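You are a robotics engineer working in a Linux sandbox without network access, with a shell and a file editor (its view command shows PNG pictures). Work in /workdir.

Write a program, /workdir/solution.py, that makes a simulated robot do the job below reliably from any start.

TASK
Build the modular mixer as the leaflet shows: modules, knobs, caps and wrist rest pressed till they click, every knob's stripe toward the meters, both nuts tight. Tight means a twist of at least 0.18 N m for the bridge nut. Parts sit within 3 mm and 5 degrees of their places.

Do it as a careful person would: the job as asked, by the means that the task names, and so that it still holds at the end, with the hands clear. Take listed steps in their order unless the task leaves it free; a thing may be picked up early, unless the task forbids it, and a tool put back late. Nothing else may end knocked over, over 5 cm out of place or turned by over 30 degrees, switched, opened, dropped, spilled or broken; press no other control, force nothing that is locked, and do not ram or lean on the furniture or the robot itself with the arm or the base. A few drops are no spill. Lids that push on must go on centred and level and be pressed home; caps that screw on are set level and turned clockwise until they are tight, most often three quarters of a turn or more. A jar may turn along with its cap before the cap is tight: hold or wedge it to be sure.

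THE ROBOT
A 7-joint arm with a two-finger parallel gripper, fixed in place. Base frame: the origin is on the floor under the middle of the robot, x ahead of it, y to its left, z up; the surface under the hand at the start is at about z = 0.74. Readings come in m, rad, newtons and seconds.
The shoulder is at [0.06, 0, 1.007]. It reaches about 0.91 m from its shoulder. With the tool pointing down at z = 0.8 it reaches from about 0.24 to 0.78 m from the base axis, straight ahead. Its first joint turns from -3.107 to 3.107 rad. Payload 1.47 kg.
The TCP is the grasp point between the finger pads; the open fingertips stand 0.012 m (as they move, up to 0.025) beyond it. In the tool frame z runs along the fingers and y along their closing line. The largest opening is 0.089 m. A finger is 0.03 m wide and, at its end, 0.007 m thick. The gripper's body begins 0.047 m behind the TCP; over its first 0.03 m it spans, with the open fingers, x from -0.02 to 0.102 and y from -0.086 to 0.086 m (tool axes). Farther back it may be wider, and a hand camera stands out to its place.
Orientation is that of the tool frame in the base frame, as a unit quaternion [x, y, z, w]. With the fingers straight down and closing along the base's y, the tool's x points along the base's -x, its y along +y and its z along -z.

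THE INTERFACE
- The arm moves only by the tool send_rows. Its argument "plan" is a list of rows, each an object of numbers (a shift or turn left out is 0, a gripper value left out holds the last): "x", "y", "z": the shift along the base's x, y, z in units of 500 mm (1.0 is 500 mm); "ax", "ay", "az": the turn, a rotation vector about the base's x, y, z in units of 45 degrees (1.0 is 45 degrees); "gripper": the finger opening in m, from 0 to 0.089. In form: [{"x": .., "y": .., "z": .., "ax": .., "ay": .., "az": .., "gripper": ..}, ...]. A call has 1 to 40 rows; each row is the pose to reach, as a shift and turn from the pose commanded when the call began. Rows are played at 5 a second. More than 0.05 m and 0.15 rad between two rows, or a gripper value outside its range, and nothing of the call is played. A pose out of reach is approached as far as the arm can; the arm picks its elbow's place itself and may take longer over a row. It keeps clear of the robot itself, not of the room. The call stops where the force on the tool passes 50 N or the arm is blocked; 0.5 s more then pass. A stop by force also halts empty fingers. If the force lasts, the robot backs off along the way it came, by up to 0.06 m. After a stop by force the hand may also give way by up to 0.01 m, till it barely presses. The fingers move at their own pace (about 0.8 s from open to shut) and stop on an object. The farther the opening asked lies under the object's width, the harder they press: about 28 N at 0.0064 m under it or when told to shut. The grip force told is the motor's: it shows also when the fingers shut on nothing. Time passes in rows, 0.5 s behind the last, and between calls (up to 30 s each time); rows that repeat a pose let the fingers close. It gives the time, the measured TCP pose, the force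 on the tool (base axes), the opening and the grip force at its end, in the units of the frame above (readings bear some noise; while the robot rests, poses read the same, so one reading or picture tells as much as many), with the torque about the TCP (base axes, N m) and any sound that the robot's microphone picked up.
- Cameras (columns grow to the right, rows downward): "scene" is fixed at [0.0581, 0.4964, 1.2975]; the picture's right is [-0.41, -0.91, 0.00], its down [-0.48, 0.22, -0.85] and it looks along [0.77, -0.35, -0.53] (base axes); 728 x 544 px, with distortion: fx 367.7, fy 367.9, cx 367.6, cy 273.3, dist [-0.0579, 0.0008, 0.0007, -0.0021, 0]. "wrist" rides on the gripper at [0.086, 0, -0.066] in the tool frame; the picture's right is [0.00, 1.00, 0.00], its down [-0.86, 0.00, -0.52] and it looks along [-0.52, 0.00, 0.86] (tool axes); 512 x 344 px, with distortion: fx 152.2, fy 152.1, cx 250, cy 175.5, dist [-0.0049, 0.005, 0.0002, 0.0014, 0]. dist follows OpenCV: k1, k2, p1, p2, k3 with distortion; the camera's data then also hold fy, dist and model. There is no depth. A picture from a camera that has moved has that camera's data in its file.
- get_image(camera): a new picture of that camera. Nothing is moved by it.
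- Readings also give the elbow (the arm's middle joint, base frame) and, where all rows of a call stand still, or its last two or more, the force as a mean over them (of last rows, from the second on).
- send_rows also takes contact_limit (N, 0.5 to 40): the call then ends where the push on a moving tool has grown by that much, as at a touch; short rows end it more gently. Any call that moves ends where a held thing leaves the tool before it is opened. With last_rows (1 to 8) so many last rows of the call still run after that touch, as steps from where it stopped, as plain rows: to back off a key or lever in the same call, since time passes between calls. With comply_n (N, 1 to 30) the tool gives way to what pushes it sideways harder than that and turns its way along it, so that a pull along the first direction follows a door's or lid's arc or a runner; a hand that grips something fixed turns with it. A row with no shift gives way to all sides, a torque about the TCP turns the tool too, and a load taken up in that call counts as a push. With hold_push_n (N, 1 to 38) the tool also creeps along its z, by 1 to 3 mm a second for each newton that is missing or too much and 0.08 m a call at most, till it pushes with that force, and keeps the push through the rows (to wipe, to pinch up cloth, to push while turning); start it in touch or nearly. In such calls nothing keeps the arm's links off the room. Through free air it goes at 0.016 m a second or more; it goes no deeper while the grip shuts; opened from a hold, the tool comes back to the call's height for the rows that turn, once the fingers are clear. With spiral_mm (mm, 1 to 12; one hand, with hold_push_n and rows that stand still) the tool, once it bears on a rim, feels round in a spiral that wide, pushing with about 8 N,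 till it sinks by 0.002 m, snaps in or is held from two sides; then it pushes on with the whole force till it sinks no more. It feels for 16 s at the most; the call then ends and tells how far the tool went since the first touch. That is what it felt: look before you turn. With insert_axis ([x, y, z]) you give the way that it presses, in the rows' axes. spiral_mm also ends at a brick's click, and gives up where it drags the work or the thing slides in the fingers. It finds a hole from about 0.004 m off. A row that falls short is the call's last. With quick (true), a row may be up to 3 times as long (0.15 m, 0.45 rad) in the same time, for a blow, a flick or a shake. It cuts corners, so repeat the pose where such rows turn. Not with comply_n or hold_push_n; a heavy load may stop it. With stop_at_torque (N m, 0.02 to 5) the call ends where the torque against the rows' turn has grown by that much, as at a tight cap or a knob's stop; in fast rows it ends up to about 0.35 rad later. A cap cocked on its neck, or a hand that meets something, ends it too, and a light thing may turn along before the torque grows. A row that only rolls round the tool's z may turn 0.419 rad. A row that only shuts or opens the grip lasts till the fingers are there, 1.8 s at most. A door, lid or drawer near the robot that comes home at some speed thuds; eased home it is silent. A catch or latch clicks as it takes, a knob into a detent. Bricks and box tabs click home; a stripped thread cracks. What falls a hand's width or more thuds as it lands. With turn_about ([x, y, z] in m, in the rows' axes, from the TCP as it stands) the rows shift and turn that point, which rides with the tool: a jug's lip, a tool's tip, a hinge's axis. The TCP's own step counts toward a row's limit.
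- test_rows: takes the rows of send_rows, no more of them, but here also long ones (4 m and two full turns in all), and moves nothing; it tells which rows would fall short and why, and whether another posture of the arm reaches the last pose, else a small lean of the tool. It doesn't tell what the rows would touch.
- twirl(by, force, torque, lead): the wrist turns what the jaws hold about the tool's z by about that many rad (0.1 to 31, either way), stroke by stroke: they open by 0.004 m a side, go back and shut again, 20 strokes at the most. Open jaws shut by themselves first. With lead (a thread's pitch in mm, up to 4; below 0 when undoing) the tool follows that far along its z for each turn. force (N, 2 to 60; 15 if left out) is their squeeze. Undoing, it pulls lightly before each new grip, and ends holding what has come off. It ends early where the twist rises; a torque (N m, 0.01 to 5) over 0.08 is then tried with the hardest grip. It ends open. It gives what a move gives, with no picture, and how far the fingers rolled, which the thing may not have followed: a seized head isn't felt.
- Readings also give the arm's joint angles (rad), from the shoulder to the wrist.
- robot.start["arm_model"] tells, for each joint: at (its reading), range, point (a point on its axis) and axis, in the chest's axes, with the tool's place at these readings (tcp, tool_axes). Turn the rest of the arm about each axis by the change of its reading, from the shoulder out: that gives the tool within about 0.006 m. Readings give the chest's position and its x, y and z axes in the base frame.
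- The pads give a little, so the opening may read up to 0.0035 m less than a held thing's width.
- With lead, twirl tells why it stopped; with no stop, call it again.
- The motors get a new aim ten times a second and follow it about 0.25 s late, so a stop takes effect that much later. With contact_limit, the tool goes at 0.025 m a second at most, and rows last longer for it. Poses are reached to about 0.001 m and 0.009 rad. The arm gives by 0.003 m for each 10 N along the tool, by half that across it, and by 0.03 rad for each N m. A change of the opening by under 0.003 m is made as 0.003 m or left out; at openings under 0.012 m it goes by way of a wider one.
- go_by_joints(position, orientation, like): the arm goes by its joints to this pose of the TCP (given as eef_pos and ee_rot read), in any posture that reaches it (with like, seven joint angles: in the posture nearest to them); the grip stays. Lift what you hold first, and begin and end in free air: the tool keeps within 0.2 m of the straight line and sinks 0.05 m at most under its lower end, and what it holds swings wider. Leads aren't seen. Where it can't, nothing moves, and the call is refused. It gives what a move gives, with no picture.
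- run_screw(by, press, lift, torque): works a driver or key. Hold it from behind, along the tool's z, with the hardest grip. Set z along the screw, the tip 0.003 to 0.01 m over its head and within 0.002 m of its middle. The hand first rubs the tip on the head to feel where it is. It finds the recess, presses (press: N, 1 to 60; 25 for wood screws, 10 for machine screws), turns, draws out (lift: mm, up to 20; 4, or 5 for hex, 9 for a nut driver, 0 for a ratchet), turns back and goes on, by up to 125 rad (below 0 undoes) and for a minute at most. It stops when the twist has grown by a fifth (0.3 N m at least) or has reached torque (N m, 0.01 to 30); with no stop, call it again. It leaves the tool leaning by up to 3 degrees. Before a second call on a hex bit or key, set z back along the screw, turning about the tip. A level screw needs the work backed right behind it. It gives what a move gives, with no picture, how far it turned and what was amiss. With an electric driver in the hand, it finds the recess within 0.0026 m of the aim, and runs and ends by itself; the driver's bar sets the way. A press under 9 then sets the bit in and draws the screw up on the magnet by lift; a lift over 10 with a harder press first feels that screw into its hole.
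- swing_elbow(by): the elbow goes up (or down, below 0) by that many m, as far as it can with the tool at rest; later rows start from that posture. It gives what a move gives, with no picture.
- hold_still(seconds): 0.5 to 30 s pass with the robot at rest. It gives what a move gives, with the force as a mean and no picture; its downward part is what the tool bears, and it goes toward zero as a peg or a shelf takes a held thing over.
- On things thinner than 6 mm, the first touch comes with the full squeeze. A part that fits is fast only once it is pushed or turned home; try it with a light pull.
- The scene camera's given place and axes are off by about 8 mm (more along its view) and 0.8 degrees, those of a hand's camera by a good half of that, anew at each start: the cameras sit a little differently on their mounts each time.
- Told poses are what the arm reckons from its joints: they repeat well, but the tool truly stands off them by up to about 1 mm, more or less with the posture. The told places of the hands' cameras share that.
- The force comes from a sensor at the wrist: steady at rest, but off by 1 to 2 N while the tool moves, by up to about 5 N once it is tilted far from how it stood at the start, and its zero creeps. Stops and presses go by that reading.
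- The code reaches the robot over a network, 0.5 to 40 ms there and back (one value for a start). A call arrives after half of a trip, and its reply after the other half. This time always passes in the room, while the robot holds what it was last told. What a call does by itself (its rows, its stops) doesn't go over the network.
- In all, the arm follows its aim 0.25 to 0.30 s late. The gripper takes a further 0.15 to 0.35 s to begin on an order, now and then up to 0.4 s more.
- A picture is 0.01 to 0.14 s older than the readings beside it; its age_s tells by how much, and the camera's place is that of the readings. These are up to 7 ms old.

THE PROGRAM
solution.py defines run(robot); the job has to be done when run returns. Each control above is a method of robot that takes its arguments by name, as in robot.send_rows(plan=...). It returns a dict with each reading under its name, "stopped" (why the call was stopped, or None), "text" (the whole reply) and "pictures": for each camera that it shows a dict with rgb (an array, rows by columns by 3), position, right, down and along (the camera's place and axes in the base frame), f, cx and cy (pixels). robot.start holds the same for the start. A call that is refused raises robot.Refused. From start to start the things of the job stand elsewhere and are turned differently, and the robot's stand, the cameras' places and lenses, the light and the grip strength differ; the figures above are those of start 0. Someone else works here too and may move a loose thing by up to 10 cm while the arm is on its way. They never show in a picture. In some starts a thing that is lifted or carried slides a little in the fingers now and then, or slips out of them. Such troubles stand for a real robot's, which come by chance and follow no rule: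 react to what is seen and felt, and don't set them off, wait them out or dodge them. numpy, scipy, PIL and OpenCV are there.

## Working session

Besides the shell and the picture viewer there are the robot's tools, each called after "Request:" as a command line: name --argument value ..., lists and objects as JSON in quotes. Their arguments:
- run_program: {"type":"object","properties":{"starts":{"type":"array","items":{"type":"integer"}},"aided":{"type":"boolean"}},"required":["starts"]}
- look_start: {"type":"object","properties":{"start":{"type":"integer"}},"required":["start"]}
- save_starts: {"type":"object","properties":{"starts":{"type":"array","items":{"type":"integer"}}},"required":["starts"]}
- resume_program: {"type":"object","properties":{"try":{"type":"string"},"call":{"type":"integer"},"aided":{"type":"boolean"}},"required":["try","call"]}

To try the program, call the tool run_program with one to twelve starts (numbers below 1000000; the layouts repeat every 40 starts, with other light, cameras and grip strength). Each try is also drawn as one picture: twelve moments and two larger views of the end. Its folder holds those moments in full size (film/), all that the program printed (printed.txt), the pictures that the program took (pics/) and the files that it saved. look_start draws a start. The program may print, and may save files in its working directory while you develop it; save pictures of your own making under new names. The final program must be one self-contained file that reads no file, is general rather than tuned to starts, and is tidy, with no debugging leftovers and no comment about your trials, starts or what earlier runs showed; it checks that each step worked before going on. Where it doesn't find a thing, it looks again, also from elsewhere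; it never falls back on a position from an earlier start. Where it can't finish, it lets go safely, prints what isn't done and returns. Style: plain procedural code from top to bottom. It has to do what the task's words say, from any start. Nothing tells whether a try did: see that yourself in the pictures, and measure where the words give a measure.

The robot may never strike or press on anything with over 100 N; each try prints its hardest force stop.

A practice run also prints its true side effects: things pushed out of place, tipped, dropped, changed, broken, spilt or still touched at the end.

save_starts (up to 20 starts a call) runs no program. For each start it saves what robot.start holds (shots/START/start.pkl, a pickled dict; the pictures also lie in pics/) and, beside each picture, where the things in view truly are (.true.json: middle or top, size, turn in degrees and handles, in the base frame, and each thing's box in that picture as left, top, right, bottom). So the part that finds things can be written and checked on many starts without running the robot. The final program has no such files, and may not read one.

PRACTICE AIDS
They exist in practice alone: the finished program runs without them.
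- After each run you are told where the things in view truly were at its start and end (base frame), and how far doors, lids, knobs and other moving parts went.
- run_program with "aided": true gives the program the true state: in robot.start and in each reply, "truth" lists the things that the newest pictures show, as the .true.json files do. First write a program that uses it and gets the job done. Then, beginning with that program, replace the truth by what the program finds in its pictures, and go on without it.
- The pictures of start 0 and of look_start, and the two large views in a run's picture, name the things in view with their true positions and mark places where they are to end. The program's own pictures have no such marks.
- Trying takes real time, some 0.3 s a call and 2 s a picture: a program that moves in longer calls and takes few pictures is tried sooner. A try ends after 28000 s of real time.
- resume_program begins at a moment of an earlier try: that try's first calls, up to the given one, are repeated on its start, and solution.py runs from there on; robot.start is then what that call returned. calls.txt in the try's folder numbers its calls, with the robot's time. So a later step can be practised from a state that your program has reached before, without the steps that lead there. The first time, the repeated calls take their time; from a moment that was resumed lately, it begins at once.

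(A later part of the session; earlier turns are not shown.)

```bash
cd /workdir && sed -n 1560,2015p solution.py
```

```text
            for radius, tilt in ((0.38, 0.35), (0.56, 0.6))[::1 - 2 * (i % 2)]:
                target = outward(azimuth, radius, 0.96, tilt)
                travel(target, None if held() else WIDE)
                shots.append(look())
            if "table" not in state:
                state["table"] = table_colour(shots, np.abs(radii() - 0.6) < 0.2)
    return shots


def first_look():
    """Survey the table, find the frame and with it the camera's true place on the hand, then find the parts."""
    frame, shots = things[0], survey()
    state["table"] = table_colour(shots, table_outline(shots) & (radii() < 0.75))
    map_table(shots)
    guesses, close, fits_found = outlines(shots, 45, 233, 244, 9), [], []
    among_parts = (radii() < 0.72) | (np.linalg.norm(cells_at(0)[..., :2] - guesses[0][:2], axis=2) < 0.22)
    state["tall"][among_parts & (state["tall"] > 0.07)] = 0.07
    for x, y, yaw in guesses:
        if not close or np.hypot(x - centre[0], y - centre[1]) > 0.08:
            centre = np.array([x, y, TABLE + 0.045])
            close = [view(centre, 0.115, spin) for spin in (-2.2, -0.75, 0.75, 2.2)]
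        for quarter in range(4):
            frame["pose"], state["mount"] = flat(x, y, yaw + quarter * np.pi / 2), np.eye(4)
            fits_found.append((calibrate(frame, close), frame["pose"], state["mount"]))
        match, frame["pose"], state["mount"] = max(fits_found, key=lambda f: f[0])
        if match > 0.68 and len(fits_found) > 4:
            break
    if match < 0.5:
        raise RuntimeError("the frame isn't found")
    shots += close
    refine(frame, shots, ON_TABLE, camera_too=True)
    state["tall"] *= 0
    find_long(shots)
    map_table(shots)
    hunt(shots)


def find_frame(shots):
    frame, trials = things[0], []
    for x, y, yaw in outlines(shots, 45, 233, 244, 6):
        for quarter in range(4):
            put(frame, flat(x, y, yaw + quarter * np.pi / 2))
            trials.append((fit_lying(frame, nearest(shots, middle(frame), 3) or shots, 0.016, 0.04), frame["pose"]))
    match, place = max(trials, key=lambda t: t[0], default=(0, None))
    put(frame, place if match > 0.5 else None)


def hunt(shots, fallen=()):
    """Find what is missing in these pictures, and in closer ones of whatever they leave unexplained."""
    looked = []
    for _ in range(4):
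        if things[0]["pose"] is None:
            find_frame(shots)
        if things[0]["pose"] is not None:
            find(shots, fallen)
        places = strange_places(shots) if missing() else []
        places = [p for p in places if all(np.linalg.norm(p - q) > 0.05 for q in looked)]
        if not places:
            return
        looked.append(places[0])
        shots = shots + [view(places[0], 0.12, spin) for spin in (-1.0, 1.0)]


def lose(thing):
    """Forget where a part is. If that was only a guess since it was last seen, the place is noted as misleading."""
    if "last seen" in thing:
        state["misled"].append((thing["kind"], middle(thing)))
    thing.setdefault("last seen", middle(thing))
    put(thing, None)


def recover():
    """Find the missing parts again: round the place where one was last seen, then round the frame, then everywhere."""
    for point in [t["last seen"] for t in missing() if "last seen" in t][:1] + [middle(t) for t in known()[:1]]:
        if missing():
            shots = all_round(np.r_[point[:2], TABLE + 0.03], 0.13, 0.005)
            hunt(shots, fallen_trials(shots))
    if missing():
        shots = survey()
        for shot in shots:
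            notice(shot)
        hunt(shots)
        for thing in missing():
            thing["tries"] += 4
    for thing in loose():
        if "last seen" in thing and thing["pose"] is not None:
            thing["tries"] += 1
            inspect(thing)


def notice(shot):
    """Forget the places of loose parts that this picture shows to be gone."""
    for thing in loose():
        if thing["pose"][2, 3] < TABLE + 0.04 and gone(thing, shot):
            kind, place, thing["pose"] = thing["kind"], thing["pose"], None
            there = kind not in ("bridge", "rest") and merit(fitted(kind, place, [shot], 0.002, 0.02)) > 0.55
            thing["pose"] = place
            if not there:
                lose(thing)


def confirm(thing, shots, allowed):
    """Fit a loose part anew in close pictures; if it isn't within so much of where it was, it counts as lost."""
    before = middle(thing)
    kind, place = thing["kind"], thing["pose"]
    put(thing, None)
    trial = fitted(kind, place, shots, 0.006, 0.1 if kind in SMALL else 0.04)
    turn = turn_between(place, trial["pose"])[2] * (kind == "knob" and upright(trial))
    put(thing, trial["pose"] @ pose(turn=UP * (believed(turn) - turn)))
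    if trial["merit"] < 0.45 or np.linalg.norm(middle(thing) - before) > allowed:
        lose(thing)
    for shot in shots:
        notice(shot)
    return thing["pose"] is not None


def inspect(thing):
    """Take a close look at a loose part: where it is, which side is down and, for a module, which one it is.
    One that doesn't plainly stand on the table is looked at aslant from three sides."""
    kind, place, centre = thing["kind"], thing["pose"], middle(thing)
    distance, floor = 0.07 if kind in SMALL else 0.1, TABLE + lowest(place, MODELS[kind]["corners"])
    any_face = kind in SMALL or kind != "module" and not propped(thing)
    for aslant in [True] if propped(thing) or kind == "rest" else [False, True]:
        shots = all_round(centre, distance - 0.015, -0.03) if aslant else [view(centre, distance)]
        if not any_face:
            break
        put(thing, None)
        trial = best_face(kind, place, floor, shots, RESTS_ON[kind])
        put(thing, trial["pose"])
        if upright(trial) and trial["merit"] > 0.7:
            break
    if kind == "module":
        put(thing, None)
        either_end = [fitted(kind, place @ pose(turn=UP * end), shots, 0.006, 0.04) for end in (0, np.pi)]
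        put(thing, max(either_end, key=merit)["pose"])
    if not confirm(thing, shots, 0.012 if propped(thing) else 0.008):
        return False
    thing.pop("last seen", None)
    if kind == "module":
        names = [name for name in BAYS if all(t["colour"] != name for t in things if "seat" in t)]
        thing["colour"] = module_name(thing, shots, names) if upright(thing) else None
    return True


def see_grip(thing, shot):
    """Measure how a part sits in the fingers: off to one side, or else slid down between them."""
    small, start, fits_found = thing["kind"] in SMALL, thing["grip"], []
    for spans, freedom in (({0: 0.003}, (0.003, 0.002, 0.0007)), ({2: 0.009}, (0.0007, 0.002, 0.003))):
        thing["grip"] = start
        search(thing, [shot], {**spans, 1: 0.0025, 4: 0.1 if small else 0.06})
        match = refine(thing, [shot], (*freedom, 0.02, 0.05, 0.02))
        off = (thing["grip"] - start)[:3, :3] @ MODELS[thing["kind"]]["middle"] + (thing["grip"] - start)[:3, 3]
        doubt = 40 * max(abs(off[0]) - 0.002, 0) + 40 * max(-off[2] - 0.002, 0) + 0.06 * (2 in spans)
        fits_found.append((match - doubt, thing["grip"]))
    match, thing["grip"] = max(fits_found, key=lambda f: f[0])
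    if thing["kind"] == "knob":
        angle, plain = stripe(thing, [shot])
        if plain > 0.15:
            thing["grip"] = thing["grip"] @ pose(turn=UP * believed(angle))
    return match


# ---------------------------------------------------------------- handling

def still_held(thing):
    """Whether the part is still between the fingers; if it isn't, the hand opens and the part counts as lost."""
    if "grip" not in thing:
        return False
    thing["pose"] = state["tool"] @ thing["grip"]
    if state["reply"]["finger_force"] > 10 and thing["width"] - 0.005 < state["width"] < thing["widest"]:
        return True
    del thing["grip"]
    lose(thing)
    set_grip(max(thing["width"], state["width"]) + 0.008)
    move(shifted(state["aim"], UP * 0.05))
    return False


def pick(thing, plan):
    """Look once more from just above, then go down and pinch the part. Returns whether it is held."""
    opening = plan["opening"]
    wide = min(opening + 0.035, WIDE)
    stopped = travel(over(thing["pose"] @ plan["reach"], wide, 0.035), wide)
    if stopped or not confirm(thing, [look()], 0.004) or missing():
        return False
    tool = thing["pose"] @ plan["reach"]
    if lift_for(tool, hand_skin(opening), ground(without=thing)) > 0.0005:
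        state["balked"].append(tool)
        return False
    start = over(tool, opening, 0.015)
    move(shifted(tool, UP * max(state["aim"][2, 3] - tool[2, 3], 0.015)), opening)
    way_down = tool[:3, 3] - start[:3, 3]
    stopped = settle(start, 0.001) or move(shifted(state["aim"], way_down), step=0.005, contact_limit=6)
    if stopped and state["tool"][2, 3] - tool[2, 3] > 0.003:
        state["balked"].append(tool)
        move(start)
        return False
    set_grip(0.0)
    short = apply(inverse(state["tool"]), tool[:3, 3]) * (1, 0, 1)
    thing.update(grip=shifted(plan["grip"], short), width=plan["width"], widest=plan["widest"], origin=thing["pose"])
    return still_held(thing)


def let_go(thing):
    """Open the fingers a little and draw back along them."""
    thing["pose"] = state["tool"] @ thing.pop("grip")
    set_grip(state["width"] + 0.009)
    back = state["aim"] if abs(state["aim"][2, 1]) < 0.3 else state["aim"] @ pose((0, 0, -0.025))
    play(straight(state["aim"], back, 0.006) + straight(back, shifted(back, UP * 0.04), 0.015))


def put_down(thing, landing, side):
    """Carry the held part to this pose on the table and let go of it there; it will come to rest on that side."""
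    tool = landing @ inverse(thing["grip"])
    tool = shifted(tool, UP * max(-0.004, 0.001 - lowest(tool, hand_skin(state["width"] + 0.009))))
    travel(shifted(tool, UP * 0.02))
    if still_held(thing):
        move(tool, step=0.002, contact_limit=3)
    if still_held(thing):
        let_go(thing)
        put(thing, laid(thing["kind"], thing["pose"], side))


def put_aside(thing):
    """Put the held part down on the nearest free place, or else where it came from."""
    side = underside(thing["pose"])
    put_down(thing, next(landings(thing, dict(thing, lean=side)), thing["origin"]), side)


def above_seat(thing, seat):
    return (state["tool"] @ thing["grip"] - things[0]["pose"] @ seat)[2, 3]


def see_frame(shot):
    """Fit the frame anew in this picture. Returns whether it is where it was; if not, it is looked for."""
    frame = things[0]
    before = middle(frame)
    if fit_lying(frame, [shot], 0.005, 0.02) > 0.4:
        return np.linalg.norm(middle(frame) - before) < 0.003
    lose(frame)
    recover()
    if frame["pose"] is None:
        raise RuntimeError("the frame isn't found")
    del frame["last seen"]
    return False


def line_up(thing, seat):
    """Bring the held part just above its seat, measuring both in one picture. Returns whether it is there."""
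    frame, clear = things[0], FITTING[thing["kind"]][0]
    for _ in range(4):
        hover = shifted(frame["pose"] @ seat, UP * (clear + 0.008)) @ inverse(thing["grip"])
        if np.linalg.norm(hover[:3, 3] - state["aim"][:3, 3]) > 0.02:
            travel(hover)
        else:
            move(hover, step=0.01)
        if not still_held(thing):
            return False
        shot = look()
        if not see_frame(shot):
            continue
        match = see_grip(thing, shot)
        tool = frame["pose"] @ seat @ inverse(thing["grip"])
        if match < 0.3 or not reachable(tool) or lift_for(tool, hand_skin(state["width"] + 0.004), ground()) > 0.002:
            return False
        if np.linalg.norm(turn_between(tool, hover)) < 0.1 and np.linalg.norm((tool - hover)[:2, 3]) < 0.004:
            return not settle(shifted(tool, UP * clear), 0.0004) and still_held(thing)
    return False


def push(force, aside=0.0, **more):
    play([shifted(state["aim"], aside)] * 6, hold_push_n=force, insert_axis=[0, 0, -1], **more)


def clicked():
    return "snap" in state["heard"]


def feed_in(thing, seat):
    """Lower the held part into its seat, feeling for the way in if it stands on a rim, and push it as the fingers can.
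    One that is down without a click may be off its middle: it is eased to each side and pushed again.
    Returns whether it went in; a part that is wedged on the way has not, nor has a nut that meets no thread."""
    clear, inside, forces = FITTING[thing["kind"]][:3]
    move(shifted(state["aim"], -UP * (clear + 0.002)), step=0.002, contact_limit=3)
    before, spirals, goal = np.inf, 0, 0.002 if thing["kind"] in ("bridge", "nut") else inside
    while still_held(thing) and above_seat(thing, seat) > goal and not clicked():
        stuck, before = before - above_seat(thing, seat) < 0.0015, above_seat(thing, seat)
        if stuck and (spirals == 2 or before < inside):
            break
        push(8, **({"spiral_mm": 3 + spirals} if stuck else {}))
        spirals += stuck
    for force in forces:
        if not clicked() and still_held(thing) and above_seat(thing, seat) < inside:
            push(force)
    for way in circle(4) if forces else ():
        if not clicked() and still_held(thing) and above_seat(thing, seat) < 0.003:
            push(3, flat(0, 0, heading(state["aim"][:3, 3]))[:3, :3] @ way * -0.002)
            push(forces[-1])
    if thing["kind"] == "nut":
        return "grip" in thing and 0.003 < above_seat(thing, seat) < inside
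    return clicked() or "grip" in thing and above_seat(thing, seat) < (0.005 if forces else inside)


def tamp(thing, seat, along=0.0):
    """Press on a part in its seat with the shut fingertips, harder and harder till it clicks.
    Returns how far it then stands above its seat."""
    top = np.array([along, -0.003 * (thing["kind"] == "module"), 2 * MODELS[thing["kind"]]["half"][2]])
    tool = pose(apply(things[0]["pose"] @ seat, top) + UP * fingertip(0), state["aim"][:3, :3])
    height = max(state["aim"][2, 3] - tool[2, 3], FITTING[thing["kind"]][1] + 0.006)
    move(pose(np.r_[state["aim"][:2, 3], tool[2, 3] + height], tool[:3, :3]))
    move(shifted(tool, UP * height), 0.0)
    move(shifted(tool, -UP * 0.002), step=0.004, contact_limit=3)
    for force in FITTING[thing["kind"]][3]:
        if not clicked():
            push(force)
    left = state["tool"][2, 3] - tool[2, 3]
    thing["pose"] = shifted(things[0]["pose"] @ seat, UP * left)
    move(shifted(state["aim"], UP * 0.03))
    return left


def press_home(thing, seat):
    """Let go of a part in its seat and press it home from above, unless it has clicked. Returns whether it is home."""
    if "grip" in thing:
        let_go(thing)
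    for along in (0, 0.055, -0.055) if thing["kind"] in ("bridge", "rest") else (0,):
        if clicked() or tamp(thing, seat, along) < 0.002 and thing["kind"] == "bridge":
            return True
    return clicked()


def tighten(nut, seat):
    """Screw down the nut that the fingers hold on its stud. Returns whether it came down and tight."""
    nut["pose"], reason = state["tool"] @ nut.pop("grip"), None
    for _ in range(6):
        reason = take_reading(state["robot"].twirl(by=20, force=15, torque=0.28, lead=1.0))["stopped"]
        state["aim"] = state["tool"]
        if reason:
            break
    move(shifted(state["aim"], UP * 0.03))
    left = tamp(nut, seat)
    if left > 0.003 or left > -0.003 and not any(word in (reason or "") for word in ("torque", "too hard")):
        raise RuntimeError("a nut doesn't come down tight")
    return left > -0.003


def mount(thing, seat):
    """Put the held part on its seat, or else put it aside."""
    for _ in range(3):
        state["heard"] = ""
        if not line_up(thing, seat):
            break
        if feed_in(thing, seat):
            if tighten(thing, seat) if thing["kind"] == "nut" else press_home(thing, seat):
                thing["seat"], thing["pose"] = seat, things[0]["pose"] @ seat
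            return
        if "grip" not in thing:
            return
        rise_by = FITTING[thing["kind"]][0] + 0.01 - above_seat(thing, seat)
        if move(shifted(state["tool"], UP * rise_by), step=0.004, contact_limit=14) and still_held(thing):
            let_go(thing)
            lose(thing)
            return
    if still_held(thing):
        put_aside(thing)


def stripe_error(knob, shots):
    """How far a mounted knob is turned off its place."""
    place, knob["pose"] = knob["pose"], None
    trial = fitted("knob", place, shots, 0.001, 0)
    knob["pose"] = place
    return wrap(heading(trial["pose"][:, 0]) - heading(place[:, 0]))


def check_stripes():
    """Look at each module's knobs from close above. A knob that has clicked is fast: one that is off is only noted."""
    for x in BAYS.values():
        pair = [t for t in things if t["kind"] == "knob" and abs(t["seat"][0, 3] - x * MM) < MM]
        point = np.mean([middle(t) for t in pair], 0) + UP * 0.009
        shots = [view(point, 0.035, spin, 0.07) for spin in (-1.5, 1.5)]
        if all(see_frame(shot) for shot in shots):
            for knob in pair:
                knob["askew"] = abs(stripe_error(knob, shots)) > np.radians(5)


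# ---------------------------------------------------------------- the job

def advance(thing):
    """Take one part one step on: mount it, turn it over, or move it or its neighbour so that the hand gets at it."""
    thing["tries"] += 1
    if abs(state["reply"]["joint angles"][2]) > 0.7:
        unwind(withdraw())
    if not inspect(thing) or missing():
        return
    plan = plan_next(thing)
    if not plan:
        thing, plan = plan_clearing(thing)
    state["heard"] = ""
    if not plan or not pick(thing, plan):
        return
    under = [s for s in free_seats(thing) if np.abs(things[0]["pose"] @ s - thing["pose"])[:3, 3].max() < 0.004]
    if under and clicked():
        let_go(thing)
        thing["seat"], thing["pose"] = under[0], things[0]["pose"] @ under[0]
    elif "seat" in plan:
        mount(thing, plan["seat"])
    else:
        put_down(thing, plan["landing"], plan["side"])


def effort(thing):
    """A guess at how hard it is to mount this part next; one that lies on the frame or on another part comes first."""
    direct, way = plan_mounting(thing, ground()), np.linalg.norm(middle(thing) - middle(things[0]))
    return 0.3 * thing["tries"] + (not direct) + 0.5 * (not upright(thing)) + way - 2.5 * propped(thing)


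def build():
    first_look()
    for kind in ("module", "knob", "cap", "bridge", "rest", "nut"):
        for thing in things:
            thing["tries"] *= thing["kind"] != kind
        while left := [t for t in things if t["kind"] == kind and "seat" not in t]:
            if max(t["tries"] for t in left + things[:1]) >= PATIENCE:
                raise RuntimeError("a %s can't be found or mounted" % kind)
            if missing():
                recover()
            else:
                advance(min(left + [t for t in loose() if propped(t)], key=effort))
        if kind == "knob":
            check_stripes()


def finish():
    """Put down what is held, take the hand away and say how things stand."""
    if held() and still_held(held()):
        put_aside(held())
    withdraw()
    left = [" ".join(filter(None, (t["colour"], t["kind"]))) for t in things[1:] if "seat" not in t or t.get("askew")]
    print("Not in place: " + ", ".join(left) if left else "The mixer is built.")


def run(robot):
    state.clear()
    state.update(robot=robot, bias=np.zeros(3), mount=np.eye(4), tall=np.zeros(GRID, np.float32),
                 heard="", misled=[], balked=[])
    things[:] = [{"kind": kind, "colour": None if kind in ("frame", "module") else colour, "pose": None, "tries": 0}
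                 for kind, colour, _ in [("frame", None, None)] + SEATS]
    take_reading(robot.start)
    state["aim"], state["azimuth"] = state["tool"], heading(state["tool"][:3, 3])
    try:
        unwind(state["azimuth"])
        build()
    except Exception as reason:
        print("Stopped:", reason)
    finish()
```

Request:
run_program --starts '[248,249,250,251,252,253,254,255,256,257,258,259]' --aided false

```text
start 248: the program ran to its end; ended at 1462 s after 518 calls; force stops 0; side effects: none; picture: runs/031_start248/film.png
truly, at the start (base frame, m): mixer frame middle [0.584, 0.063, 0.783], turned -88.0 degrees; meter bridge middle [0.583, -0.17, 0.755], turned -171.0 degrees; microphone module middle [0.672, 0.464, 0.761], turned 25.0 degrees; guitar module middle [0.585, 0.228, 0.768], turned -90.0 degrees; line module middle [0.467, 0.491, 0.761], turned 103.0 degrees; master module middle [0.535, 0.307, 0.768], turned -86.0 degrees; push-on knob middle [0.447, -0.13, 0.749], turned -2.0 degrees; push-on knob middle [0.624, -0.432, 0.749], turned 22.0 degrees; push-on knob middle [0.42, -0.246, 0.749], turned -44.0 degrees; push-on knob middle [0.436, -0.197, 0.749], turned 30.0 degrees; push-on knob middle [0.554, -0.096, 0.749], turned -172.0 degrees; push-on knob middle [0.665, -0.237, 0.749], turned 81.0 degrees; push-on knob middle [0.674, -0.289, 0.749], turned -119.0 degrees; push-on knob middle [0.442, -0.409, 0.749], turned 60.0 degrees; fader cap middle [0.474, -0.321, 0.748], turned 152.0 degrees; fader cap middle [0.543, -0.238, 0.748], turned 122.0 degrees
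truly, at the end (base frame, m): mixer frame middle [0.584, 0.063, 0.783], turned -88.0 degrees; meter bridge middle [0.687, 0.066, 0.8], turned -88.0 degrees; microphone module middle [0.58, 0.128, 0.776], turned -88.0 degrees; guitar module middle [0.581, 0.084, 0.776], turned -89.0 degrees; line module middle [0.582, 0.04, 0.776], turned -89.0 degrees; master module middle [0.584, -0.004, 0.776], turned -89.0 degrees; push-on knob middle [0.646, -0.002, 0.795], turned -87.0 degrees; push-on knob middle [0.642, 0.13, 0.795], turned -88.0 degrees; push-on knob middle [0.643, 0.086, 0.795], turned -89.0 degrees; push-on knob middle [0.644, 0.042, 0.795], turned -87.0 degrees; push-on knob middle [0.608, 0.129, 0.795], turned -88.0 degrees; push-on knob middle [0.609, 0.085, 0.795], turned -88.0 degrees; push-on knob middle [0.61, 0.041, 0.795], turned -89.0 degrees; push-on knob middle [0.612, -0.003, 0.795], turned -89.0 degrees; fader cap middle [0.522, 0.127, 0.793], turned -88.0 degrees; fader cap middle [0.526, -0.005, 0.793], turned 91.0 degrees
The mixer is built.

start 249: the program ran to its end; ended at 1529 s after 549 calls; force stops 0; side effects: none; picture: runs/031_start249/film.png
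truly, at the start (base frame, m): mixer frame middle [0.491, 0.107, 0.783], turned 90.0 degrees; meter bridge middle [0.599, -0.155, 0.755], turned -111.0 degrees; microphone module middle [0.592, 0.458, 0.761], turned -82.0 degrees; guitar module middle [0.508, 0.276, 0.768], turned -87.0 degrees; line module middle [0.428, 0.578, 0.761], turned 120.0 degrees; master module middle [0.5, 0.361, 0.761], turned 87.0 degrees; push-on knob middle [0.376, -0.167, 0.749], turned -110.0 degrees; push-on knob middle [0.471, -0.266, 0.749], turned -1.0 degrees; push-on knob middle [0.325, -0.122, 0.749], turned -51.0 degrees; push-on knob middle [0.453, -0.164, 0.749], turned -79.0 degrees; push-on knob middle [0.353, -0.274, 0.749], turned 99.0 degrees; push-on knob middle [0.287, 0.238, 0.749], turned 94.0 degrees; push-on knob middle [0.345, -0.046, 0.749], turned -16.0 degrees; push-on knob middle [0.521, -0.383, 0.749], turned 62.0 degrees; fader cap middle [0.357, -0.397, 0.748], turned 98.0 degrees; fader cap middle [0.303, 0.103, 0.748], turned -115.0 degrees
truly, at the end (base frame, m): mixer frame middle [0.491, 0.107, 0.783], turned 90.0 degrees; meter bridge middle [0.388, 0.107, 0.8], turned 90.0 degrees; microphone module middle [0.493, 0.041, 0.776], turned 90.0 degrees; guitar module middle [0.493, 0.085, 0.776], turned 90.0 degrees; line module middle [0.493, 0.129, 0.776], turned 90.0 degrees; master module middle [0.494, 0.173, 0.776], turned 90.0 degrees; push-on knob middle [0.431, 0.085, 0.795], turned 89.0 degrees; push-on knob middle [0.431, 0.041, 0.795], turned 90.0 degrees; push-on knob middle [0.431, 0.129, 0.795], turned 89.0 degrees; push-on knob middle [0.432, 0.172, 0.795], turned 90.0 degrees; push-on knob middle [0.465, 0.041, 0.795], turned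 89.0 degrees; push-on knob middle [0.465, 0.129, 0.795], turned 90.0 degrees; push-on knob middle [0.466, 0.173, 0.795], turned 90.0 degrees; push-on knob middle [0.465, 0.085, 0.795], turned 89.0 degrees; fader cap middle [0.551, 0.084, 0.793], turned 90.0 degrees; fader cap middle [0.551, 0.04, 0.793], turned 90.0 degrees
The mixer is built.

start 250: the program ran to its end; ended at 1292 s after 488 calls; force stops 0; side effects: none; picture: runs/031_start250/film.png
truly, at the start (base frame, m): mixer frame middle [0.447, 0.016, 0.783], turned -90.0 degrees; meter bridge middle [0.613, -0.254, 0.755], turned -177.0 degrees; microphone module middle [0.472, 0.361, 0.768], turned -89.0 degrees; guitar module middle [0.429, 0.174, 0.768], turned -89.0 degrees; line module middle [0.433, 0.512, 0.761], turned 28.0 degrees; master module middle [0.427, 0.272, 0.768], turned -106.0 degrees; push-on knob middle [0.448, -0.229, 0.749], turned -38.0 degrees; push-on knob middle [0.35, -0.476, 0.749], turned 18.0 degrees; push-on knob middle [0.458, -0.304, 0.749], turned -62.0 degrees; push-on knob middle [0.439, -0.369, 0.749], turned -85.0 degrees; push-on knob middle [0.405, -0.138, 0.749], turned 46.0 degrees; push-on knob middle [0.615, -0.102, 0.749], turned 69.0 degrees; push-on knob middle [0.554, -0.203, 0.749], turned -29.0 degrees; push-on knob middle [0.249, -0.01, 0.749], turned 49.0 degrees; fader cap middle [0.321, -0.192, 0.748], turned -71.0 degrees; fader cap middle [0.284, -0.12, 0.748], turned -173.0 degrees
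truly, at the end (base frame, m): mixer frame middle [0.448, 0.016, 0.783], turned -90.0 degrees; meter bridge middle [0.551, 0.016, 0.8], turned -90.0 degrees; microphone module middle [0.445, 0.082, 0.776], turned -90.0 degrees; guitar module middle [0.445, 0.038, 0.776], turned -90.0 degrees; line module middle [0.445, -0.006, 0.776], turned -90.0 degrees; master module middle [0.445, -0.05, 0.776], turned -90.0 degrees; push-on knob middle [0.507, -0.05, 0.795], turned -89.0 degrees; push-on knob middle [0.507, 0.082, 0.795], turned -89.0 degrees; push-on knob middle [0.507, -0.006, 0.795], turned -89.0 degrees; push-on knob middle [0.507, 0.038, 0.795], turned -89.0 degrees; push-on knob middle [0.473, -0.05, 0.795], turned -89.0 degrees; push-on knob middle [0.473, -0.006, 0.795], turned -90.0 degrees; push-on knob middle [0.473, 0.038, 0.795], turned -90.0 degrees; push-on knob middle [0.473, 0.082, 0.795], turned -90.0 degrees; fader cap middle [0.387, -0.051, 0.793], turned -89.0 degrees; fader cap middle [0.387, 0.081, 0.793], turned -90.0 degrees
The mixer is built.

start 251: the program ran to its end; ended at 1407 s after 518 calls; force stops 0; side effects: none; picture: runs/031_start251/film.png
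truly, at the start (base frame, m): mixer frame middle [0.485, 0.121, 0.783], turned -88.0 degrees; meter bridge middle [0.535, -0.192, 0.755], turned -96.0 degrees; microphone module middle [0.576, 0.449, 0.761], turned -99.0 degrees; guitar module middle [0.494, 0.283, 0.768], turned -89.0 degrees; line module middle [0.502, 0.622, 0.761], turned -135.0 degrees; master module middle [0.549, 0.362, 0.768], turned -85.0 degrees; push-on knob middle [0.328, 0.028, 0.749], turned 38.0 degrees; push-on knob middle [0.593, -0.211, 0.749], turned -73.0 degrees; push-on knob middle [0.469, -0.122, 0.749], turned -121.0 degrees; push-on knob middle [0.613, -0.066, 0.749], turned 24.0 degrees; push-on knob middle [0.387, -0.094, 0.749], turned -3.0 degrees; push-on knob middle [0.712, -0.183, 0.749], turned -98.0 degrees; push-on knob middle [0.38, -0.267, 0.749], turned 66.0 degrees; push-on knob middle [0.311, -0.154, 0.749], turned 157.0 degrees; fader cap middle [0.503, -0.04, 0.748], turned 160.0 degrees; fader cap middle [0.41, -0.404, 0.748], turned 70.0 degrees
truly, at the end (base frame, m): mixer frame middle [0.485, 0.121, 0.783], turned -88.0 degrees; meter bridge middle [0.588, 0.125, 0.8], turned -88.0 degrees; microphone module middle [0.481, 0.187, 0.776], turned -89.0 degrees; guitar module middle [0.482, 0.143, 0.776], turned -89.0 degrees; line module middle [0.483, 0.099, 0.776], turned -89.0 degrees; master module middle [0.484, 0.055, 0.776], turned -88.0 degrees; push-on knob middle [0.546, 0.057, 0.795], turned -88.0 degrees; push-on knob middle [0.543, 0.189, 0.795], turned -88.0 degrees; push-on knob middle [0.544, 0.145, 0.795], turned -88.0 degrees; push-on knob middle [0.545, 0.101, 0.795], turned -87.0 degrees; push-on knob middle [0.512, 0.056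, 0.795], turned -89.0 degrees; push-on knob middle [0.511, 0.1, 0.795], turned -88.0 degrees; push-on knob middle [0.51, 0.144, 0.795], turned -88.0 degrees; push-on knob middle [0.509, 0.188, 0.795], turned -90.0 degrees; fader cap middle [0.423, 0.186, 0.793], turned -88.0 degrees; fader cap middle [0.425, 0.098, 0.793], turned -88.0 degrees
The mixer is built.

start 252: the program ran to its end; ended at 1410 s after 515 calls; force stops 0; side effects: none; picture: runs/031_start252/film.png
truly, at the start (base frame, m): mixer frame middle [0.486, -0.006, 0.783], turned -93.0 degrees; meter bridge middle [0.613, -0.224, 0.755], turned -10.0 degrees; microphone module middle [0.542, 0.342, 0.768], turned -87.0 degrees; guitar module middle [0.485, 0.176, 0.768], turned -79.0 degrees; line module middle [0.46, 0.516, 0.761], turned -45.0 degrees; master module middle [0.666, 0.262, 0.761], turned -91.0 degrees; push-on knob middle [0.365, -0.411, 0.749], turned -165.0 degrees; push-on knob middle [0.363, -0.156, 0.749], turned -26.0 degrees; push-on knob middle [0.528, -0.365, 0.749], turned 19.0 degrees; push-on knob middle [0.702, -0.342, 0.749], turned 167.0 degrees; push-on knob middle [0.473, -0.177, 0.749], turned 0.0 degrees; push-on knob middle [0.664, -0.099, 0.749], turned -4.0 degrees; push-on knob middle [0.54, -0.454, 0.749], turned -119.0 degrees; push-on knob middle [0.626, -0.349, 0.749], turned -18.0 degrees; fader cap middle [0.386, -0.467, 0.748], turned 161.0 degrees; fader cap middle [0.458, -0.512, 0.748], turned 40.0 degrees
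truly, at the end (base frame, m): mixer frame middle [0.487, -0.006, 0.783], turned -93.0 degrees; meter bridge middle [0.59, -0.011, 0.8], turned -93.0 degrees; microphone module middle [0.488, 0.06, 0.776], turned -93.0 degrees; guitar module middle [0.485, 0.016, 0.776], turned -93.0 degrees; line module middle [0.483, -0.028, 0.776], turned -93.0 degrees; master module middle [0.481, -0.072, 0.776], turned -93.0 degrees; push-on knob middle [0.55, 0.057, 0.795], turned -94.0 degrees; push-on knob middle [0.543, -0.075, 0.795], turned -92.0 degrees; push-on knob middle [0.545, -0.031, 0.795], turned -93.0 degrees; push-on knob middle [0.547, 0.013, 0.795], turned -93.0 degrees; push-on knob middle [0.509, -0.073, 0.795], turned -93.0 degrees; push-on knob middle [0.511, -0.029, 0.795], turned -92.0 degrees; push-on knob middle [0.516, 0.059, 0.795], turned -93.0 degrees; push-on knob middle [0.513, 0.015, 0.795], turned -93.0 degrees; fader cap middle [0.43, 0.063, 0.793], turned -92.0 degrees; fader cap middle [0.427, 0.019, 0.793], turned 88.0 degrees
The mixer is built.

start 253: the program ran to its end; ended at 1373 s after 508 calls; force stops 0; side effects: none; picture: runs/031_start253/film.png
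truly, at the start (base frame, m): mixer frame middle [0.622, 0.026, 0.783], turned -90.0 degrees; meter bridge middle [0.779, -0.332, 0.755], turned 18.0 degrees; microphone module middle [0.752, 0.414, 0.761], turned -27.0 degrees; guitar module middle [0.638, 0.19, 0.768], turned -93.0 degrees; line module middle [0.555, 0.404, 0.761], turned -59.0 degrees; master module middle [0.545, 0.256, 0.768], turned -91.0 degrees; push-on knob middle [0.399, -0.009, 0.749], turned 18.0 degrees; push-on knob middle [0.636, -0.132, 0.749], turned -86.0 degrees; push-on knob middle [0.732, -0.147, 0.749], turned -131.0 degrees; push-on knob middle [0.472, -0.278, 0.749], turned -61.0 degrees; push-on knob middle [0.566, -0.201, 0.749], turned 65.0 degrees; push-on knob middle [0.623, -0.221, 0.749], turned -177.0 degrees; push-on knob middle [0.434, -0.388, 0.749], turned -166.0 degrees; push-on knob middle [0.492, -0.385, 0.749], turned -14.0 degrees; fader cap middle [0.444, -0.13, 0.748], turned 107.0 degrees; fader cap middle [0.447, -0.052, 0.748], turned -109.0 degrees
truly, at the end (base frame, m): mixer frame middle [0.623, 0.026, 0.783], turned -90.0 degrees; meter bridge middle [0.726, 0.028, 0.8], turned -90.0 degrees; microphone module middle [0.62, 0.092, 0.776], turned -90.0 degrees; guitar module middle [0.62, 0.048, 0.776], turned -90.0 degrees; line module middle [0.62, 0.004, 0.776], turned -90.0 degrees; master module middle [0.621, -0.04, 0.776], turned -89.0 degrees; push-on knob middle [0.682, 0.048, 0.795], turned -91.0 degrees; push-on knob middle [0.683, -0.039, 0.795], turned -88.0 degrees; push-on knob middle [0.682, 0.004, 0.795], turned -89.0 degrees; push-on knob middle [0.682, 0.092, 0.795], turned -90.0 degrees; push-on knob middle [0.649, -0.04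, 0.795], turned -91.0 degrees; push-on knob middle [0.648, 0.092, 0.795], turned -90.0 degrees; push-on knob middle [0.648, 0.048, 0.795], turned -90.0 degrees; push-on knob middle [0.648, 0.004, 0.795], turned -90.0 degrees; fader cap middle [0.562, 0.004, 0.793], turned 91.0 degrees; fader cap middle [0.562, 0.092, 0.793], turned -89.0 degrees
The mixer is built.

start 254: the program ran to its end; ended at 1442 s after 512 calls; force stops 0; side effects: none; picture: runs/031_start254/film.png
truly, at the start (base frame, m): mixer frame middle [0.467, -0.015, 0.783], turned 8.0 degrees; meter bridge middle [0.639, -0.302, 0.755], turned -96.0 degrees; microphone module middle [0.633, 0.363, 0.768], turned -90.0 degrees; guitar module middle [0.564, 0.176, 0.768], turned -86.0 degrees; line module middle [0.507, 0.536, 0.761], turned 47.0 degrees; master module middle [0.569, 0.274, 0.761], turned -86.0 degrees; push-on knob middle [0.684, -0.131, 0.749], turned 168.0 degrees; push-on knob middle [0.489, -0.287, 0.749], turned -166.0 degrees; push-on knob middle [0.378, -0.419, 0.749], turned -135.0 degrees; push-on knob middle [0.382, -0.315, 0.749], turned -20.0 degrees; push-on knob middle [0.566, -0.24, 0.749], turned 103.0 degrees; push-on knob middle [0.519, -0.488, 0.749], turned 178.0 degrees; push-on knob middle [0.437, -0.404, 0.749], turned 22.0 degrees; push-on knob middle [0.586, -0.459, 0.749], turned 64.0 degrees; fader cap middle [0.717, -0.212, 0.748], turned 171.0 degrees; fader cap middle [0.427, -0.342, 0.748], turned 39.0 degrees
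truly, at the end (base frame, m): mixer frame middle [0.468, -0.015, 0.783], turned 8.0 degrees; meter bridge middle [0.453, 0.087, 0.8], turned 8.0 degrees; microphone module middle [0.403, -0.027, 0.776], turned 8.0 degrees; guitar module middle [0.446, -0.021, 0.776], turned 8.0 degrees; line module middle [0.49, -0.014, 0.776], turned 8.0 degrees; master module middle [0.533, -0.008, 0.776], turned 8.0 degrees; push-on knob middle [0.524, 0.054, 0.795], turned 9.0 degrees; push-on knob middle [0.481, 0.047, 0.795], turned 6.0 degrees; push-on knob middle [0.394, 0.034, 0.795], turned 8.0 degrees; push-on knob middle [0.438, 0.041, 0.795], turned 6.0 degrees; push-on knob middle [0.529, 0.02, 0.795], turned 9.0 degrees; push-on knob middle [0.399, 0.001, 0.795], turned 8.0 degrees; push-on knob middle [0.486, 0.014, 0.795], turned 8.0 degrees; push-on knob middle [0.442, 0.007, 0.795], turned 9.0 degrees; fader cap middle [0.411, -0.085, 0.793], turned -172.0 degrees; fader cap middle [0.454, -0.078, 0.793], turned 8.0 degrees
The mixer is built.

start 255: the program ran to its end; ended at 1430 s after 534 calls; force stops 0; side effects: none; picture: runs/031_start255/film.png
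truly, at the start (base frame, m): mixer frame middle [0.529, 0.058, 0.783], turned -88.0 degrees; meter bridge middle [0.697, -0.163, 0.755], turned -91.0 degrees; microphone module middle [0.602, 0.379, 0.768], turned -89.0 degrees; guitar module middle [0.531, 0.24, 0.768], turned -92.0 degrees; line module middle [0.566, 0.516, 0.761], turned -96.0 degrees; master module middle [0.627, 0.309, 0.761], turned -91.0 degrees; push-on knob middle [0.508, -0.092, 0.749], turned 158.0 degrees; push-on knob middle [0.501, -0.176, 0.749], turned -66.0 degrees; push-on knob middle [0.584, -0.28, 0.749], turned -125.0 degrees; push-on knob middle [0.358, -0.062, 0.749], turned -43.0 degrees; push-on knob middle [0.704, -0.335, 0.749], turned -38.0 degrees; push-on knob middle [0.35, -0.287, 0.749], turned 54.0 degrees; push-on knob middle [0.611, -0.499, 0.749], turned -90.0 degrees; push-on knob middle [0.532, -0.379, 0.749], turned 74.0 degrees; fader cap middle [0.366, -0.382, 0.748], turned 159.0 degrees; fader cap middle [0.421, -0.25, 0.748], turned -81.0 degrees
truly, at the end (base frame, m): mixer frame middle [0.529, 0.058, 0.783], turned -88.0 degrees; meter bridge middle [0.632, 0.062, 0.8], turned -88.0 degrees; microphone module middle [0.524, 0.124, 0.776], turned -88.0 degrees; guitar module middle [0.525, 0.08, 0.776], turned -88.0 degrees; line module middle [0.527, 0.036, 0.776], turned -88.0 degrees; master module middle [0.529, -0.008, 0.776], turned -88.0 degrees; push-on knob middle [0.586, 0.126, 0.795], turned -88.0 degrees; push-on knob middle [0.589, 0.038, 0.795], turned -88.0 degrees; push-on knob middle [0.587, 0.082, 0.795], turned -89.0 degrees; push-on knob middle [0.591, -0.006, 0.795], turned -88.0 degrees; push-on knob middle [0.557, -0.007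, 0.795], turned -87.0 degrees; push-on knob middle [0.552, 0.125, 0.795], turned -90.0 degrees; push-on knob middle [0.555, 0.037, 0.795], turned -88.0 degrees; push-on knob middle [0.553, 0.081, 0.795], turned -88.0 degrees; fader cap middle [0.467, 0.078, 0.793], turned -88.0 degrees; fader cap middle [0.469, 0.034, 0.793], turned -88.0 degrees
The mixer is built.

start 256: the program ran to its end; ended at 1413 s after 516 calls; force stops 0; side effects: none; picture: runs/031_start256/film.png
truly, at the start (base frame, m): mixer frame middle [0.534, 0.036, 0.783], turned 92.0 degrees; meter bridge middle [0.727, -0.313, 0.755], turned -178.0 degrees; microphone module middle [0.577, 0.334, 0.768], turned -83.0 degrees; guitar module middle [0.312, 0.026, 0.761], turned 6.0 degrees; line module middle [0.553, 0.474, 0.761], turned 73.0 degrees; master module middle [0.484, 0.222, 0.768], turned -85.0 degrees; push-on knob middle [0.328, -0.193, 0.749], turned 34.0 degrees; push-on knob middle [0.423, -0.321, 0.749], turned -82.0 degrees; push-on knob middle [0.449, -0.138, 0.749], turned -69.0 degrees; push-on knob middle [0.476, -0.335, 0.749], turned 45.0 degrees; push-on knob middle [0.377, 0.028, 0.749], turned -128.0 degrees; push-on knob middle [0.607, -0.124, 0.749], turned 18.0 degrees; push-on knob middle [0.372, -0.421, 0.749], turned -49.0 degrees; push-on knob middle [0.324, -0.129, 0.749], turned 81.0 degrees; fader cap middle [0.524, -0.176, 0.748], turned -73.0 degrees; fader cap middle [0.431, -0.447, 0.748], turned -68.0 degrees
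truly, at the end (base frame, m): mixer frame middle [0.534, 0.036, 0.783], turned 92.0 degrees; meter bridge middle [0.432, 0.032, 0.8], turned 92.0 degrees; microphone module middle [0.539, -0.03, 0.776], turned 92.0 degrees; guitar module middle [0.537, 0.014, 0.776], turned 92.0 degrees; line module middle [0.535, 0.058, 0.776], turned 92.0 degrees; master module middle [0.534, 0.102, 0.776], turned 93.0 degrees; push-on knob middle [0.473, 0.055, 0.795], turned 93.0 degrees; push-on knob middle [0.475, 0.012, 0.795], turned 91.0 degrees; push-on knob middle [0.472, 0.099, 0.795], turned 92.0 degrees; push-on knob middle [0.477, -0.032, 0.795], turned 93.0 degrees; push-on knob middle [0.511, -0.031, 0.795], turned 92.0 degrees; push-on knob middle [0.506, 0.101, 0.795], turned 93.0 degrees; push-on knob middle [0.507, 0.057, 0.795], turned 92.0 degrees; push-on knob middle [0.509, 0.013, 0.795], turned 93.0 degrees; fader cap middle [0.597, -0.028, 0.793], turned -88.0 degrees; fader cap middle [0.593, 0.06, 0.793], turned -88.0 degrees
The mixer is built.

start 257: the program ran to its end; ended at 1358 s after 498 calls; force stops 0; side effects: none; picture: runs/031_start257/film.png
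truly, at the start (base frame, m): mixer frame middle [0.528, 0.0, 0.783], turned -90.0 degrees; meter bridge middle [0.633, -0.3, 0.755], turned -92.0 degrees; microphone module middle [0.548, 0.341, 0.768], turned -85.0 degrees; guitar module middle [0.565, 0.172, 0.761], turned 95.0 degrees; line module middle [0.574, 0.466, 0.761], turned 84.0 degrees; master module middle [0.555, 0.26, 0.768], turned -90.0 degrees; push-on knob middle [0.702, -0.117, 0.749], turned 138.0 degrees; push-on knob middle [0.688, -0.169, 0.749], turned -33.0 degrees; push-on knob middle [0.725, -0.348, 0.749], turned 55.0 degrees; push-on knob middle [0.361, -0.198, 0.749], turned -10.0 degrees; push-on knob middle [0.351, -0.064, 0.749], turned -162.0 degrees; push-on knob middle [0.508, -0.242, 0.749], turned 123.0 degrees; push-on knob middle [0.349, -0.438, 0.749], turned -71.0 degrees; push-on knob middle [0.398, -0.235, 0.749], turned 11.0 degrees; fader cap middle [0.698, -0.059, 0.748], turned 68.0 degrees; fader cap middle [0.465, -0.42, 0.748], turned 127.0 degrees
truly, at the end (base frame, m): mixer frame middle [0.528, 0.0, 0.783], turned -90.0 degrees; meter bridge middle [0.631, 0.001, 0.8], turned -90.0 degrees; microphone module middle [0.525, 0.066, 0.776], turned -90.0 degrees; guitar module middle [0.525, 0.022, 0.776], turned -90.0 degrees; line module middle [0.525, -0.022, 0.776], turned -90.0 degrees; master module middle [0.525, -0.066, 0.776], turned -90.0 degrees; push-on knob middle [0.587, 0.066, 0.795], turned -91.0 degrees; push-on knob middle [0.587, 0.022, 0.795], turned -90.0 degrees; push-on knob middle [0.587, -0.022, 0.795], turned -90.0 degrees; push-on knob middle [0.587, -0.066, 0.795], turned -90.0 degrees; push-on knob middle [0.553, 0.066,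 0.795], turned -90.0 degrees; push-on knob middle [0.553, 0.022, 0.795], turned -90.0 degrees; push-on knob middle [0.553, -0.022, 0.795], turned -90.0 degrees; push-on knob middle [0.553, -0.066, 0.795], turned -91.0 degrees; fader cap middle [0.467, -0.022, 0.793], turned 90.0 degrees; fader cap middle [0.467, -0.067, 0.793], turned 90.0 degrees
The mixer is built.

start 258: the program ran to its end; ended at 1358 s after 501 calls; force stops 0; side effects: none; picture: runs/031_start258/film.png
truly, at the start (base frame, m): mixer frame middle [0.538, 0.098, 0.783], turned -91.0 degrees; meter bridge middle [0.667, -0.145, 0.755], turned -69.0 degrees; microphone module middle [0.633, 0.57, 0.761], turned -167.0 degrees; guitar module middle [0.563, 0.267, 0.768], turned -88.0 degrees; line module middle [0.512, 0.589, 0.761], turned 165.0 degrees; master module middle [0.541, 0.356, 0.768], turned -85.0 degrees; push-on knob middle [0.391, -0.227, 0.749], turned -55.0 degrees; push-on knob middle [0.43, -0.14, 0.749], turned 103.0 degrees; push-on knob middle [0.426, -0.417, 0.749], turned -58.0 degrees; push-on knob middle [0.353, 0.058, 0.749], turned 61.0 degrees; push-on knob middle [0.464, -0.268, 0.749], turned 91.0 degrees; push-on knob middle [0.443, -0.33, 0.749], turned -57.0 degrees; push-on knob middle [0.557, -0.179, 0.749], turned -129.0 degrees; push-on knob middle [0.352, -0.101, 0.749], turned -90.0 degrees; fader cap middle [0.598, -0.377, 0.748], turned -63.0 degrees; fader cap middle [0.463, -0.066, 0.748], turned -71.0 degrees
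truly, at the end (base frame, m): mixer frame middle [0.538, 0.099, 0.783], turned -91.0 degrees; meter bridge middle [0.641, 0.096, 0.8], turned -91.0 degrees; microphone module middle [0.537, 0.165, 0.776], turned -91.0 degrees; guitar module middle [0.536, 0.121, 0.776], turned -91.0 degrees; line module middle [0.535, 0.077, 0.776], turned -91.0 degrees; master module middle [0.533, 0.033, 0.776], turned -91.0 degrees; push-on knob middle [0.597, 0.075, 0.795], turned -91.0 degrees; push-on knob middle [0.599, 0.163, 0.795], turned -92.0 degrees; push-on knob middle [0.598, 0.119, 0.795], turned -90.0 degrees; push-on knob middle [0.595, 0.031, 0.795], turned -90.0 degrees; push-on knob middle [0.564, 0.12, 0.795], turned -91.0 degrees; push-on knob middle [0.563, 0.076, 0.795], turned -91.0 degrees; push-on knob middle [0.565, 0.164, 0.795], turned -92.0 degrees; push-on knob middle [0.561, 0.032, 0.795], turned -92.0 degrees; fader cap middle [0.478, 0.122, 0.793], turned -91.0 degrees; fader cap middle [0.477, 0.078, 0.793], turned -90.0 degrees
The mixer is built.

start 259: the program ran to its end; ended at 1598 s after 566 calls; force stops 1, the hardest at 50 N; side effects: none; picture: runs/031_start259/film.png
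truly, at the start (base frame, m): mixer frame middle [0.628, -0.006, 0.783], turned 6.0 degrees; meter bridge middle [0.597, -0.264, 0.755], turned -93.0 degrees; microphone module middle [0.622, 0.341, 0.761], turned -89.0 degrees; guitar module middle [0.616, 0.199, 0.761], turned 90.0 degrees; line module middle [0.58, 0.526, 0.761], turned -60.0 degrees; master module middle [0.604, 0.263, 0.768], turned -89.0 degrees; push-on knob middle [0.674, -0.271, 0.749], turned -3.0 degrees; push-on knob middle [0.57, -0.411, 0.749], turned 164.0 degrees; push-on knob middle [0.504, -0.349, 0.749], turned 116.0 degrees; push-on knob middle [0.456, -0.107, 0.749], turned 30.0 degrees; push-on knob middle [0.417, -0.203, 0.749], turned -137.0 degrees; push-on knob middle [0.802, -0.157, 0.749], turned -34.0 degrees; push-on knob middle [0.816, -0.216, 0.749], turned 86.0 degrees; push-on knob middle [0.553, -0.509, 0.749], turned 137.0 degrees; fader cap middle [0.672, -0.38, 0.748], turned 74.0 degrees; fader cap middle [0.459, -0.26, 0.748], turned -23.0 degrees
truly, at the end (base frame, m): mixer frame middle [0.628, -0.006, 0.783], turned 6.0 degrees; meter bridge middle [0.619, 0.097, 0.8], turned 6.0 degrees; microphone module middle [0.563, -0.015, 0.776], turned 6.0 degrees; guitar module middle [0.607, -0.01, 0.776], turned 6.0 degrees; line module middle [0.651, -0.006, 0.776], turned 6.0 degrees; master module middle [0.694, -0.001, 0.776], turned 6.0 degrees; push-on knob middle [0.644, 0.056, 0.795], turned 6.0 degrees; push-on knob middle [0.556, 0.047, 0.795], turned 5.0 degrees; push-on knob middle [0.601, 0.051, 0.795], turned 5.0 degrees; push-on knob middle [0.688, 0.06, 0.795], turned 6.0 degrees; push-on knob middle [0.691, 0.027, 0.795], turned 6.0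 degrees; push-on knob middle [0.604, 0.017, 0.795], turned 5.0 degrees; push-on knob middle [0.56, 0.013, 0.795], turned 6.0 degrees; push-on knob middle [0.647, 0.022, 0.795], turned 7.0 degrees; fader cap middle [0.657, -0.063, 0.793], turned -174.0 degrees; fader cap middle [0.7, -0.059, 0.793], turned 6.0 degrees
The mixer is built.
```

```bash
cd /workdir && ls runs/031_start259 runs/031_start259/film | head -50; cat runs/031_start259/printed.txt | head; grep -n -i 'force\b' runs/031_start259/calls.txt | head; sed -n 1,12p runs/031_start259/calls.txt | cut -c1-250
```

```text
runs/031_start259:
calls.txt
film
film.png
pics
printed.txt
solution.py

runs/031_start259/film:
00_0s.png
01_56s.png
02_119s.png
03_185s.png
04_270s.png
05_388s.png
06_483s.png
07_674s.png
08_930s.png
09_1207s.png
10_1375s.png
11_1598s.png
The mixer is built.
1 3.9 s go_by_joints
2 6.3 s send_rows
3 6.4 s get_image
4 9.8 s send_rows
5 9.8 s get_image
6 13.8 s send_rows
7 13.8 s get_image
8 17.3 s send_rows
9 17.3 s get_image
10 20.6 s send_rows
11 20.6 s get_image
12 24.1 s send_rows
```

View /workdir/runs/031_start259/film.png

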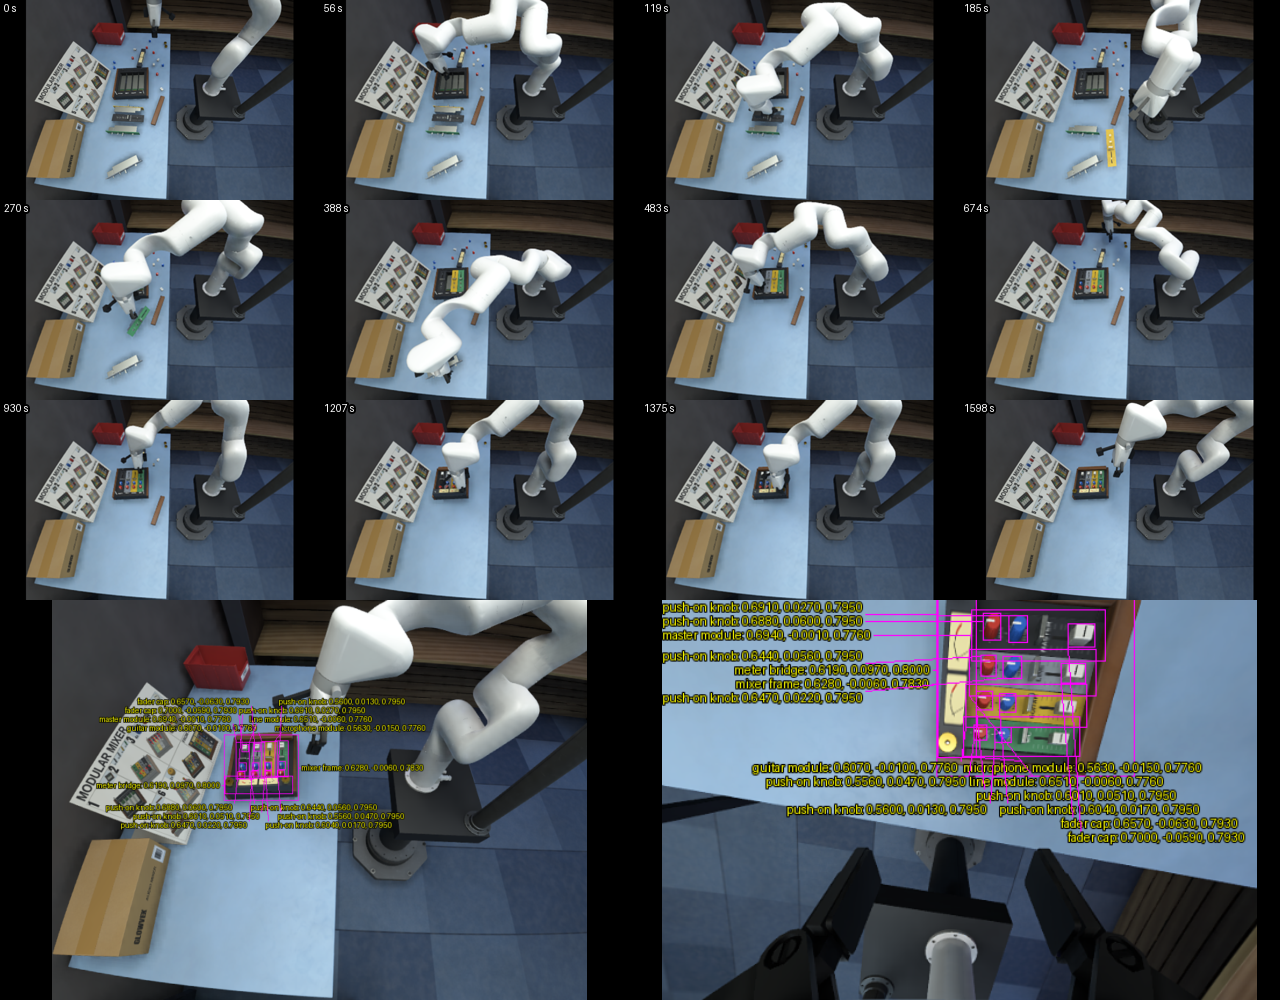

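```bash
cd /workdir && awk '{$1="";$2="";$3="";print}' runs/031_start259/calls.txt | sort | uniq -c | sort -rn | head -20; ls runs/031_start259/pics | tail -8; ls runs/031_start259/pics | wc -l; for s in 248 249 250 251 252 253 254 255 256 257 258 259; do echo $s $(grep -c twirl runs/031_start$s/calls.txt); done; grep -n twirl runs/031_start259/calls.txt
```

```text
    443    send_rows
    110    get_image
      7    go_by_joints
      6    twirl
571_wrist.json
571_wrist.png
592_wrist.json
592_wrist.png
594_wrist.json
594_wrist.png
600_wrist.json
600_wrist.png
224
248 6
249 6
250 6
251 6
252 6
253 6
254 6
255 6
256 6
257 6
258 6
259 6
531:531 1278.6 s twirl
532:532 1340.6 s twirl
533:533 1374.8 s twirl
557:557 1487.8 s twirl
558:558 1550.5 s twirl
559:559 1584.7 s twirl
```

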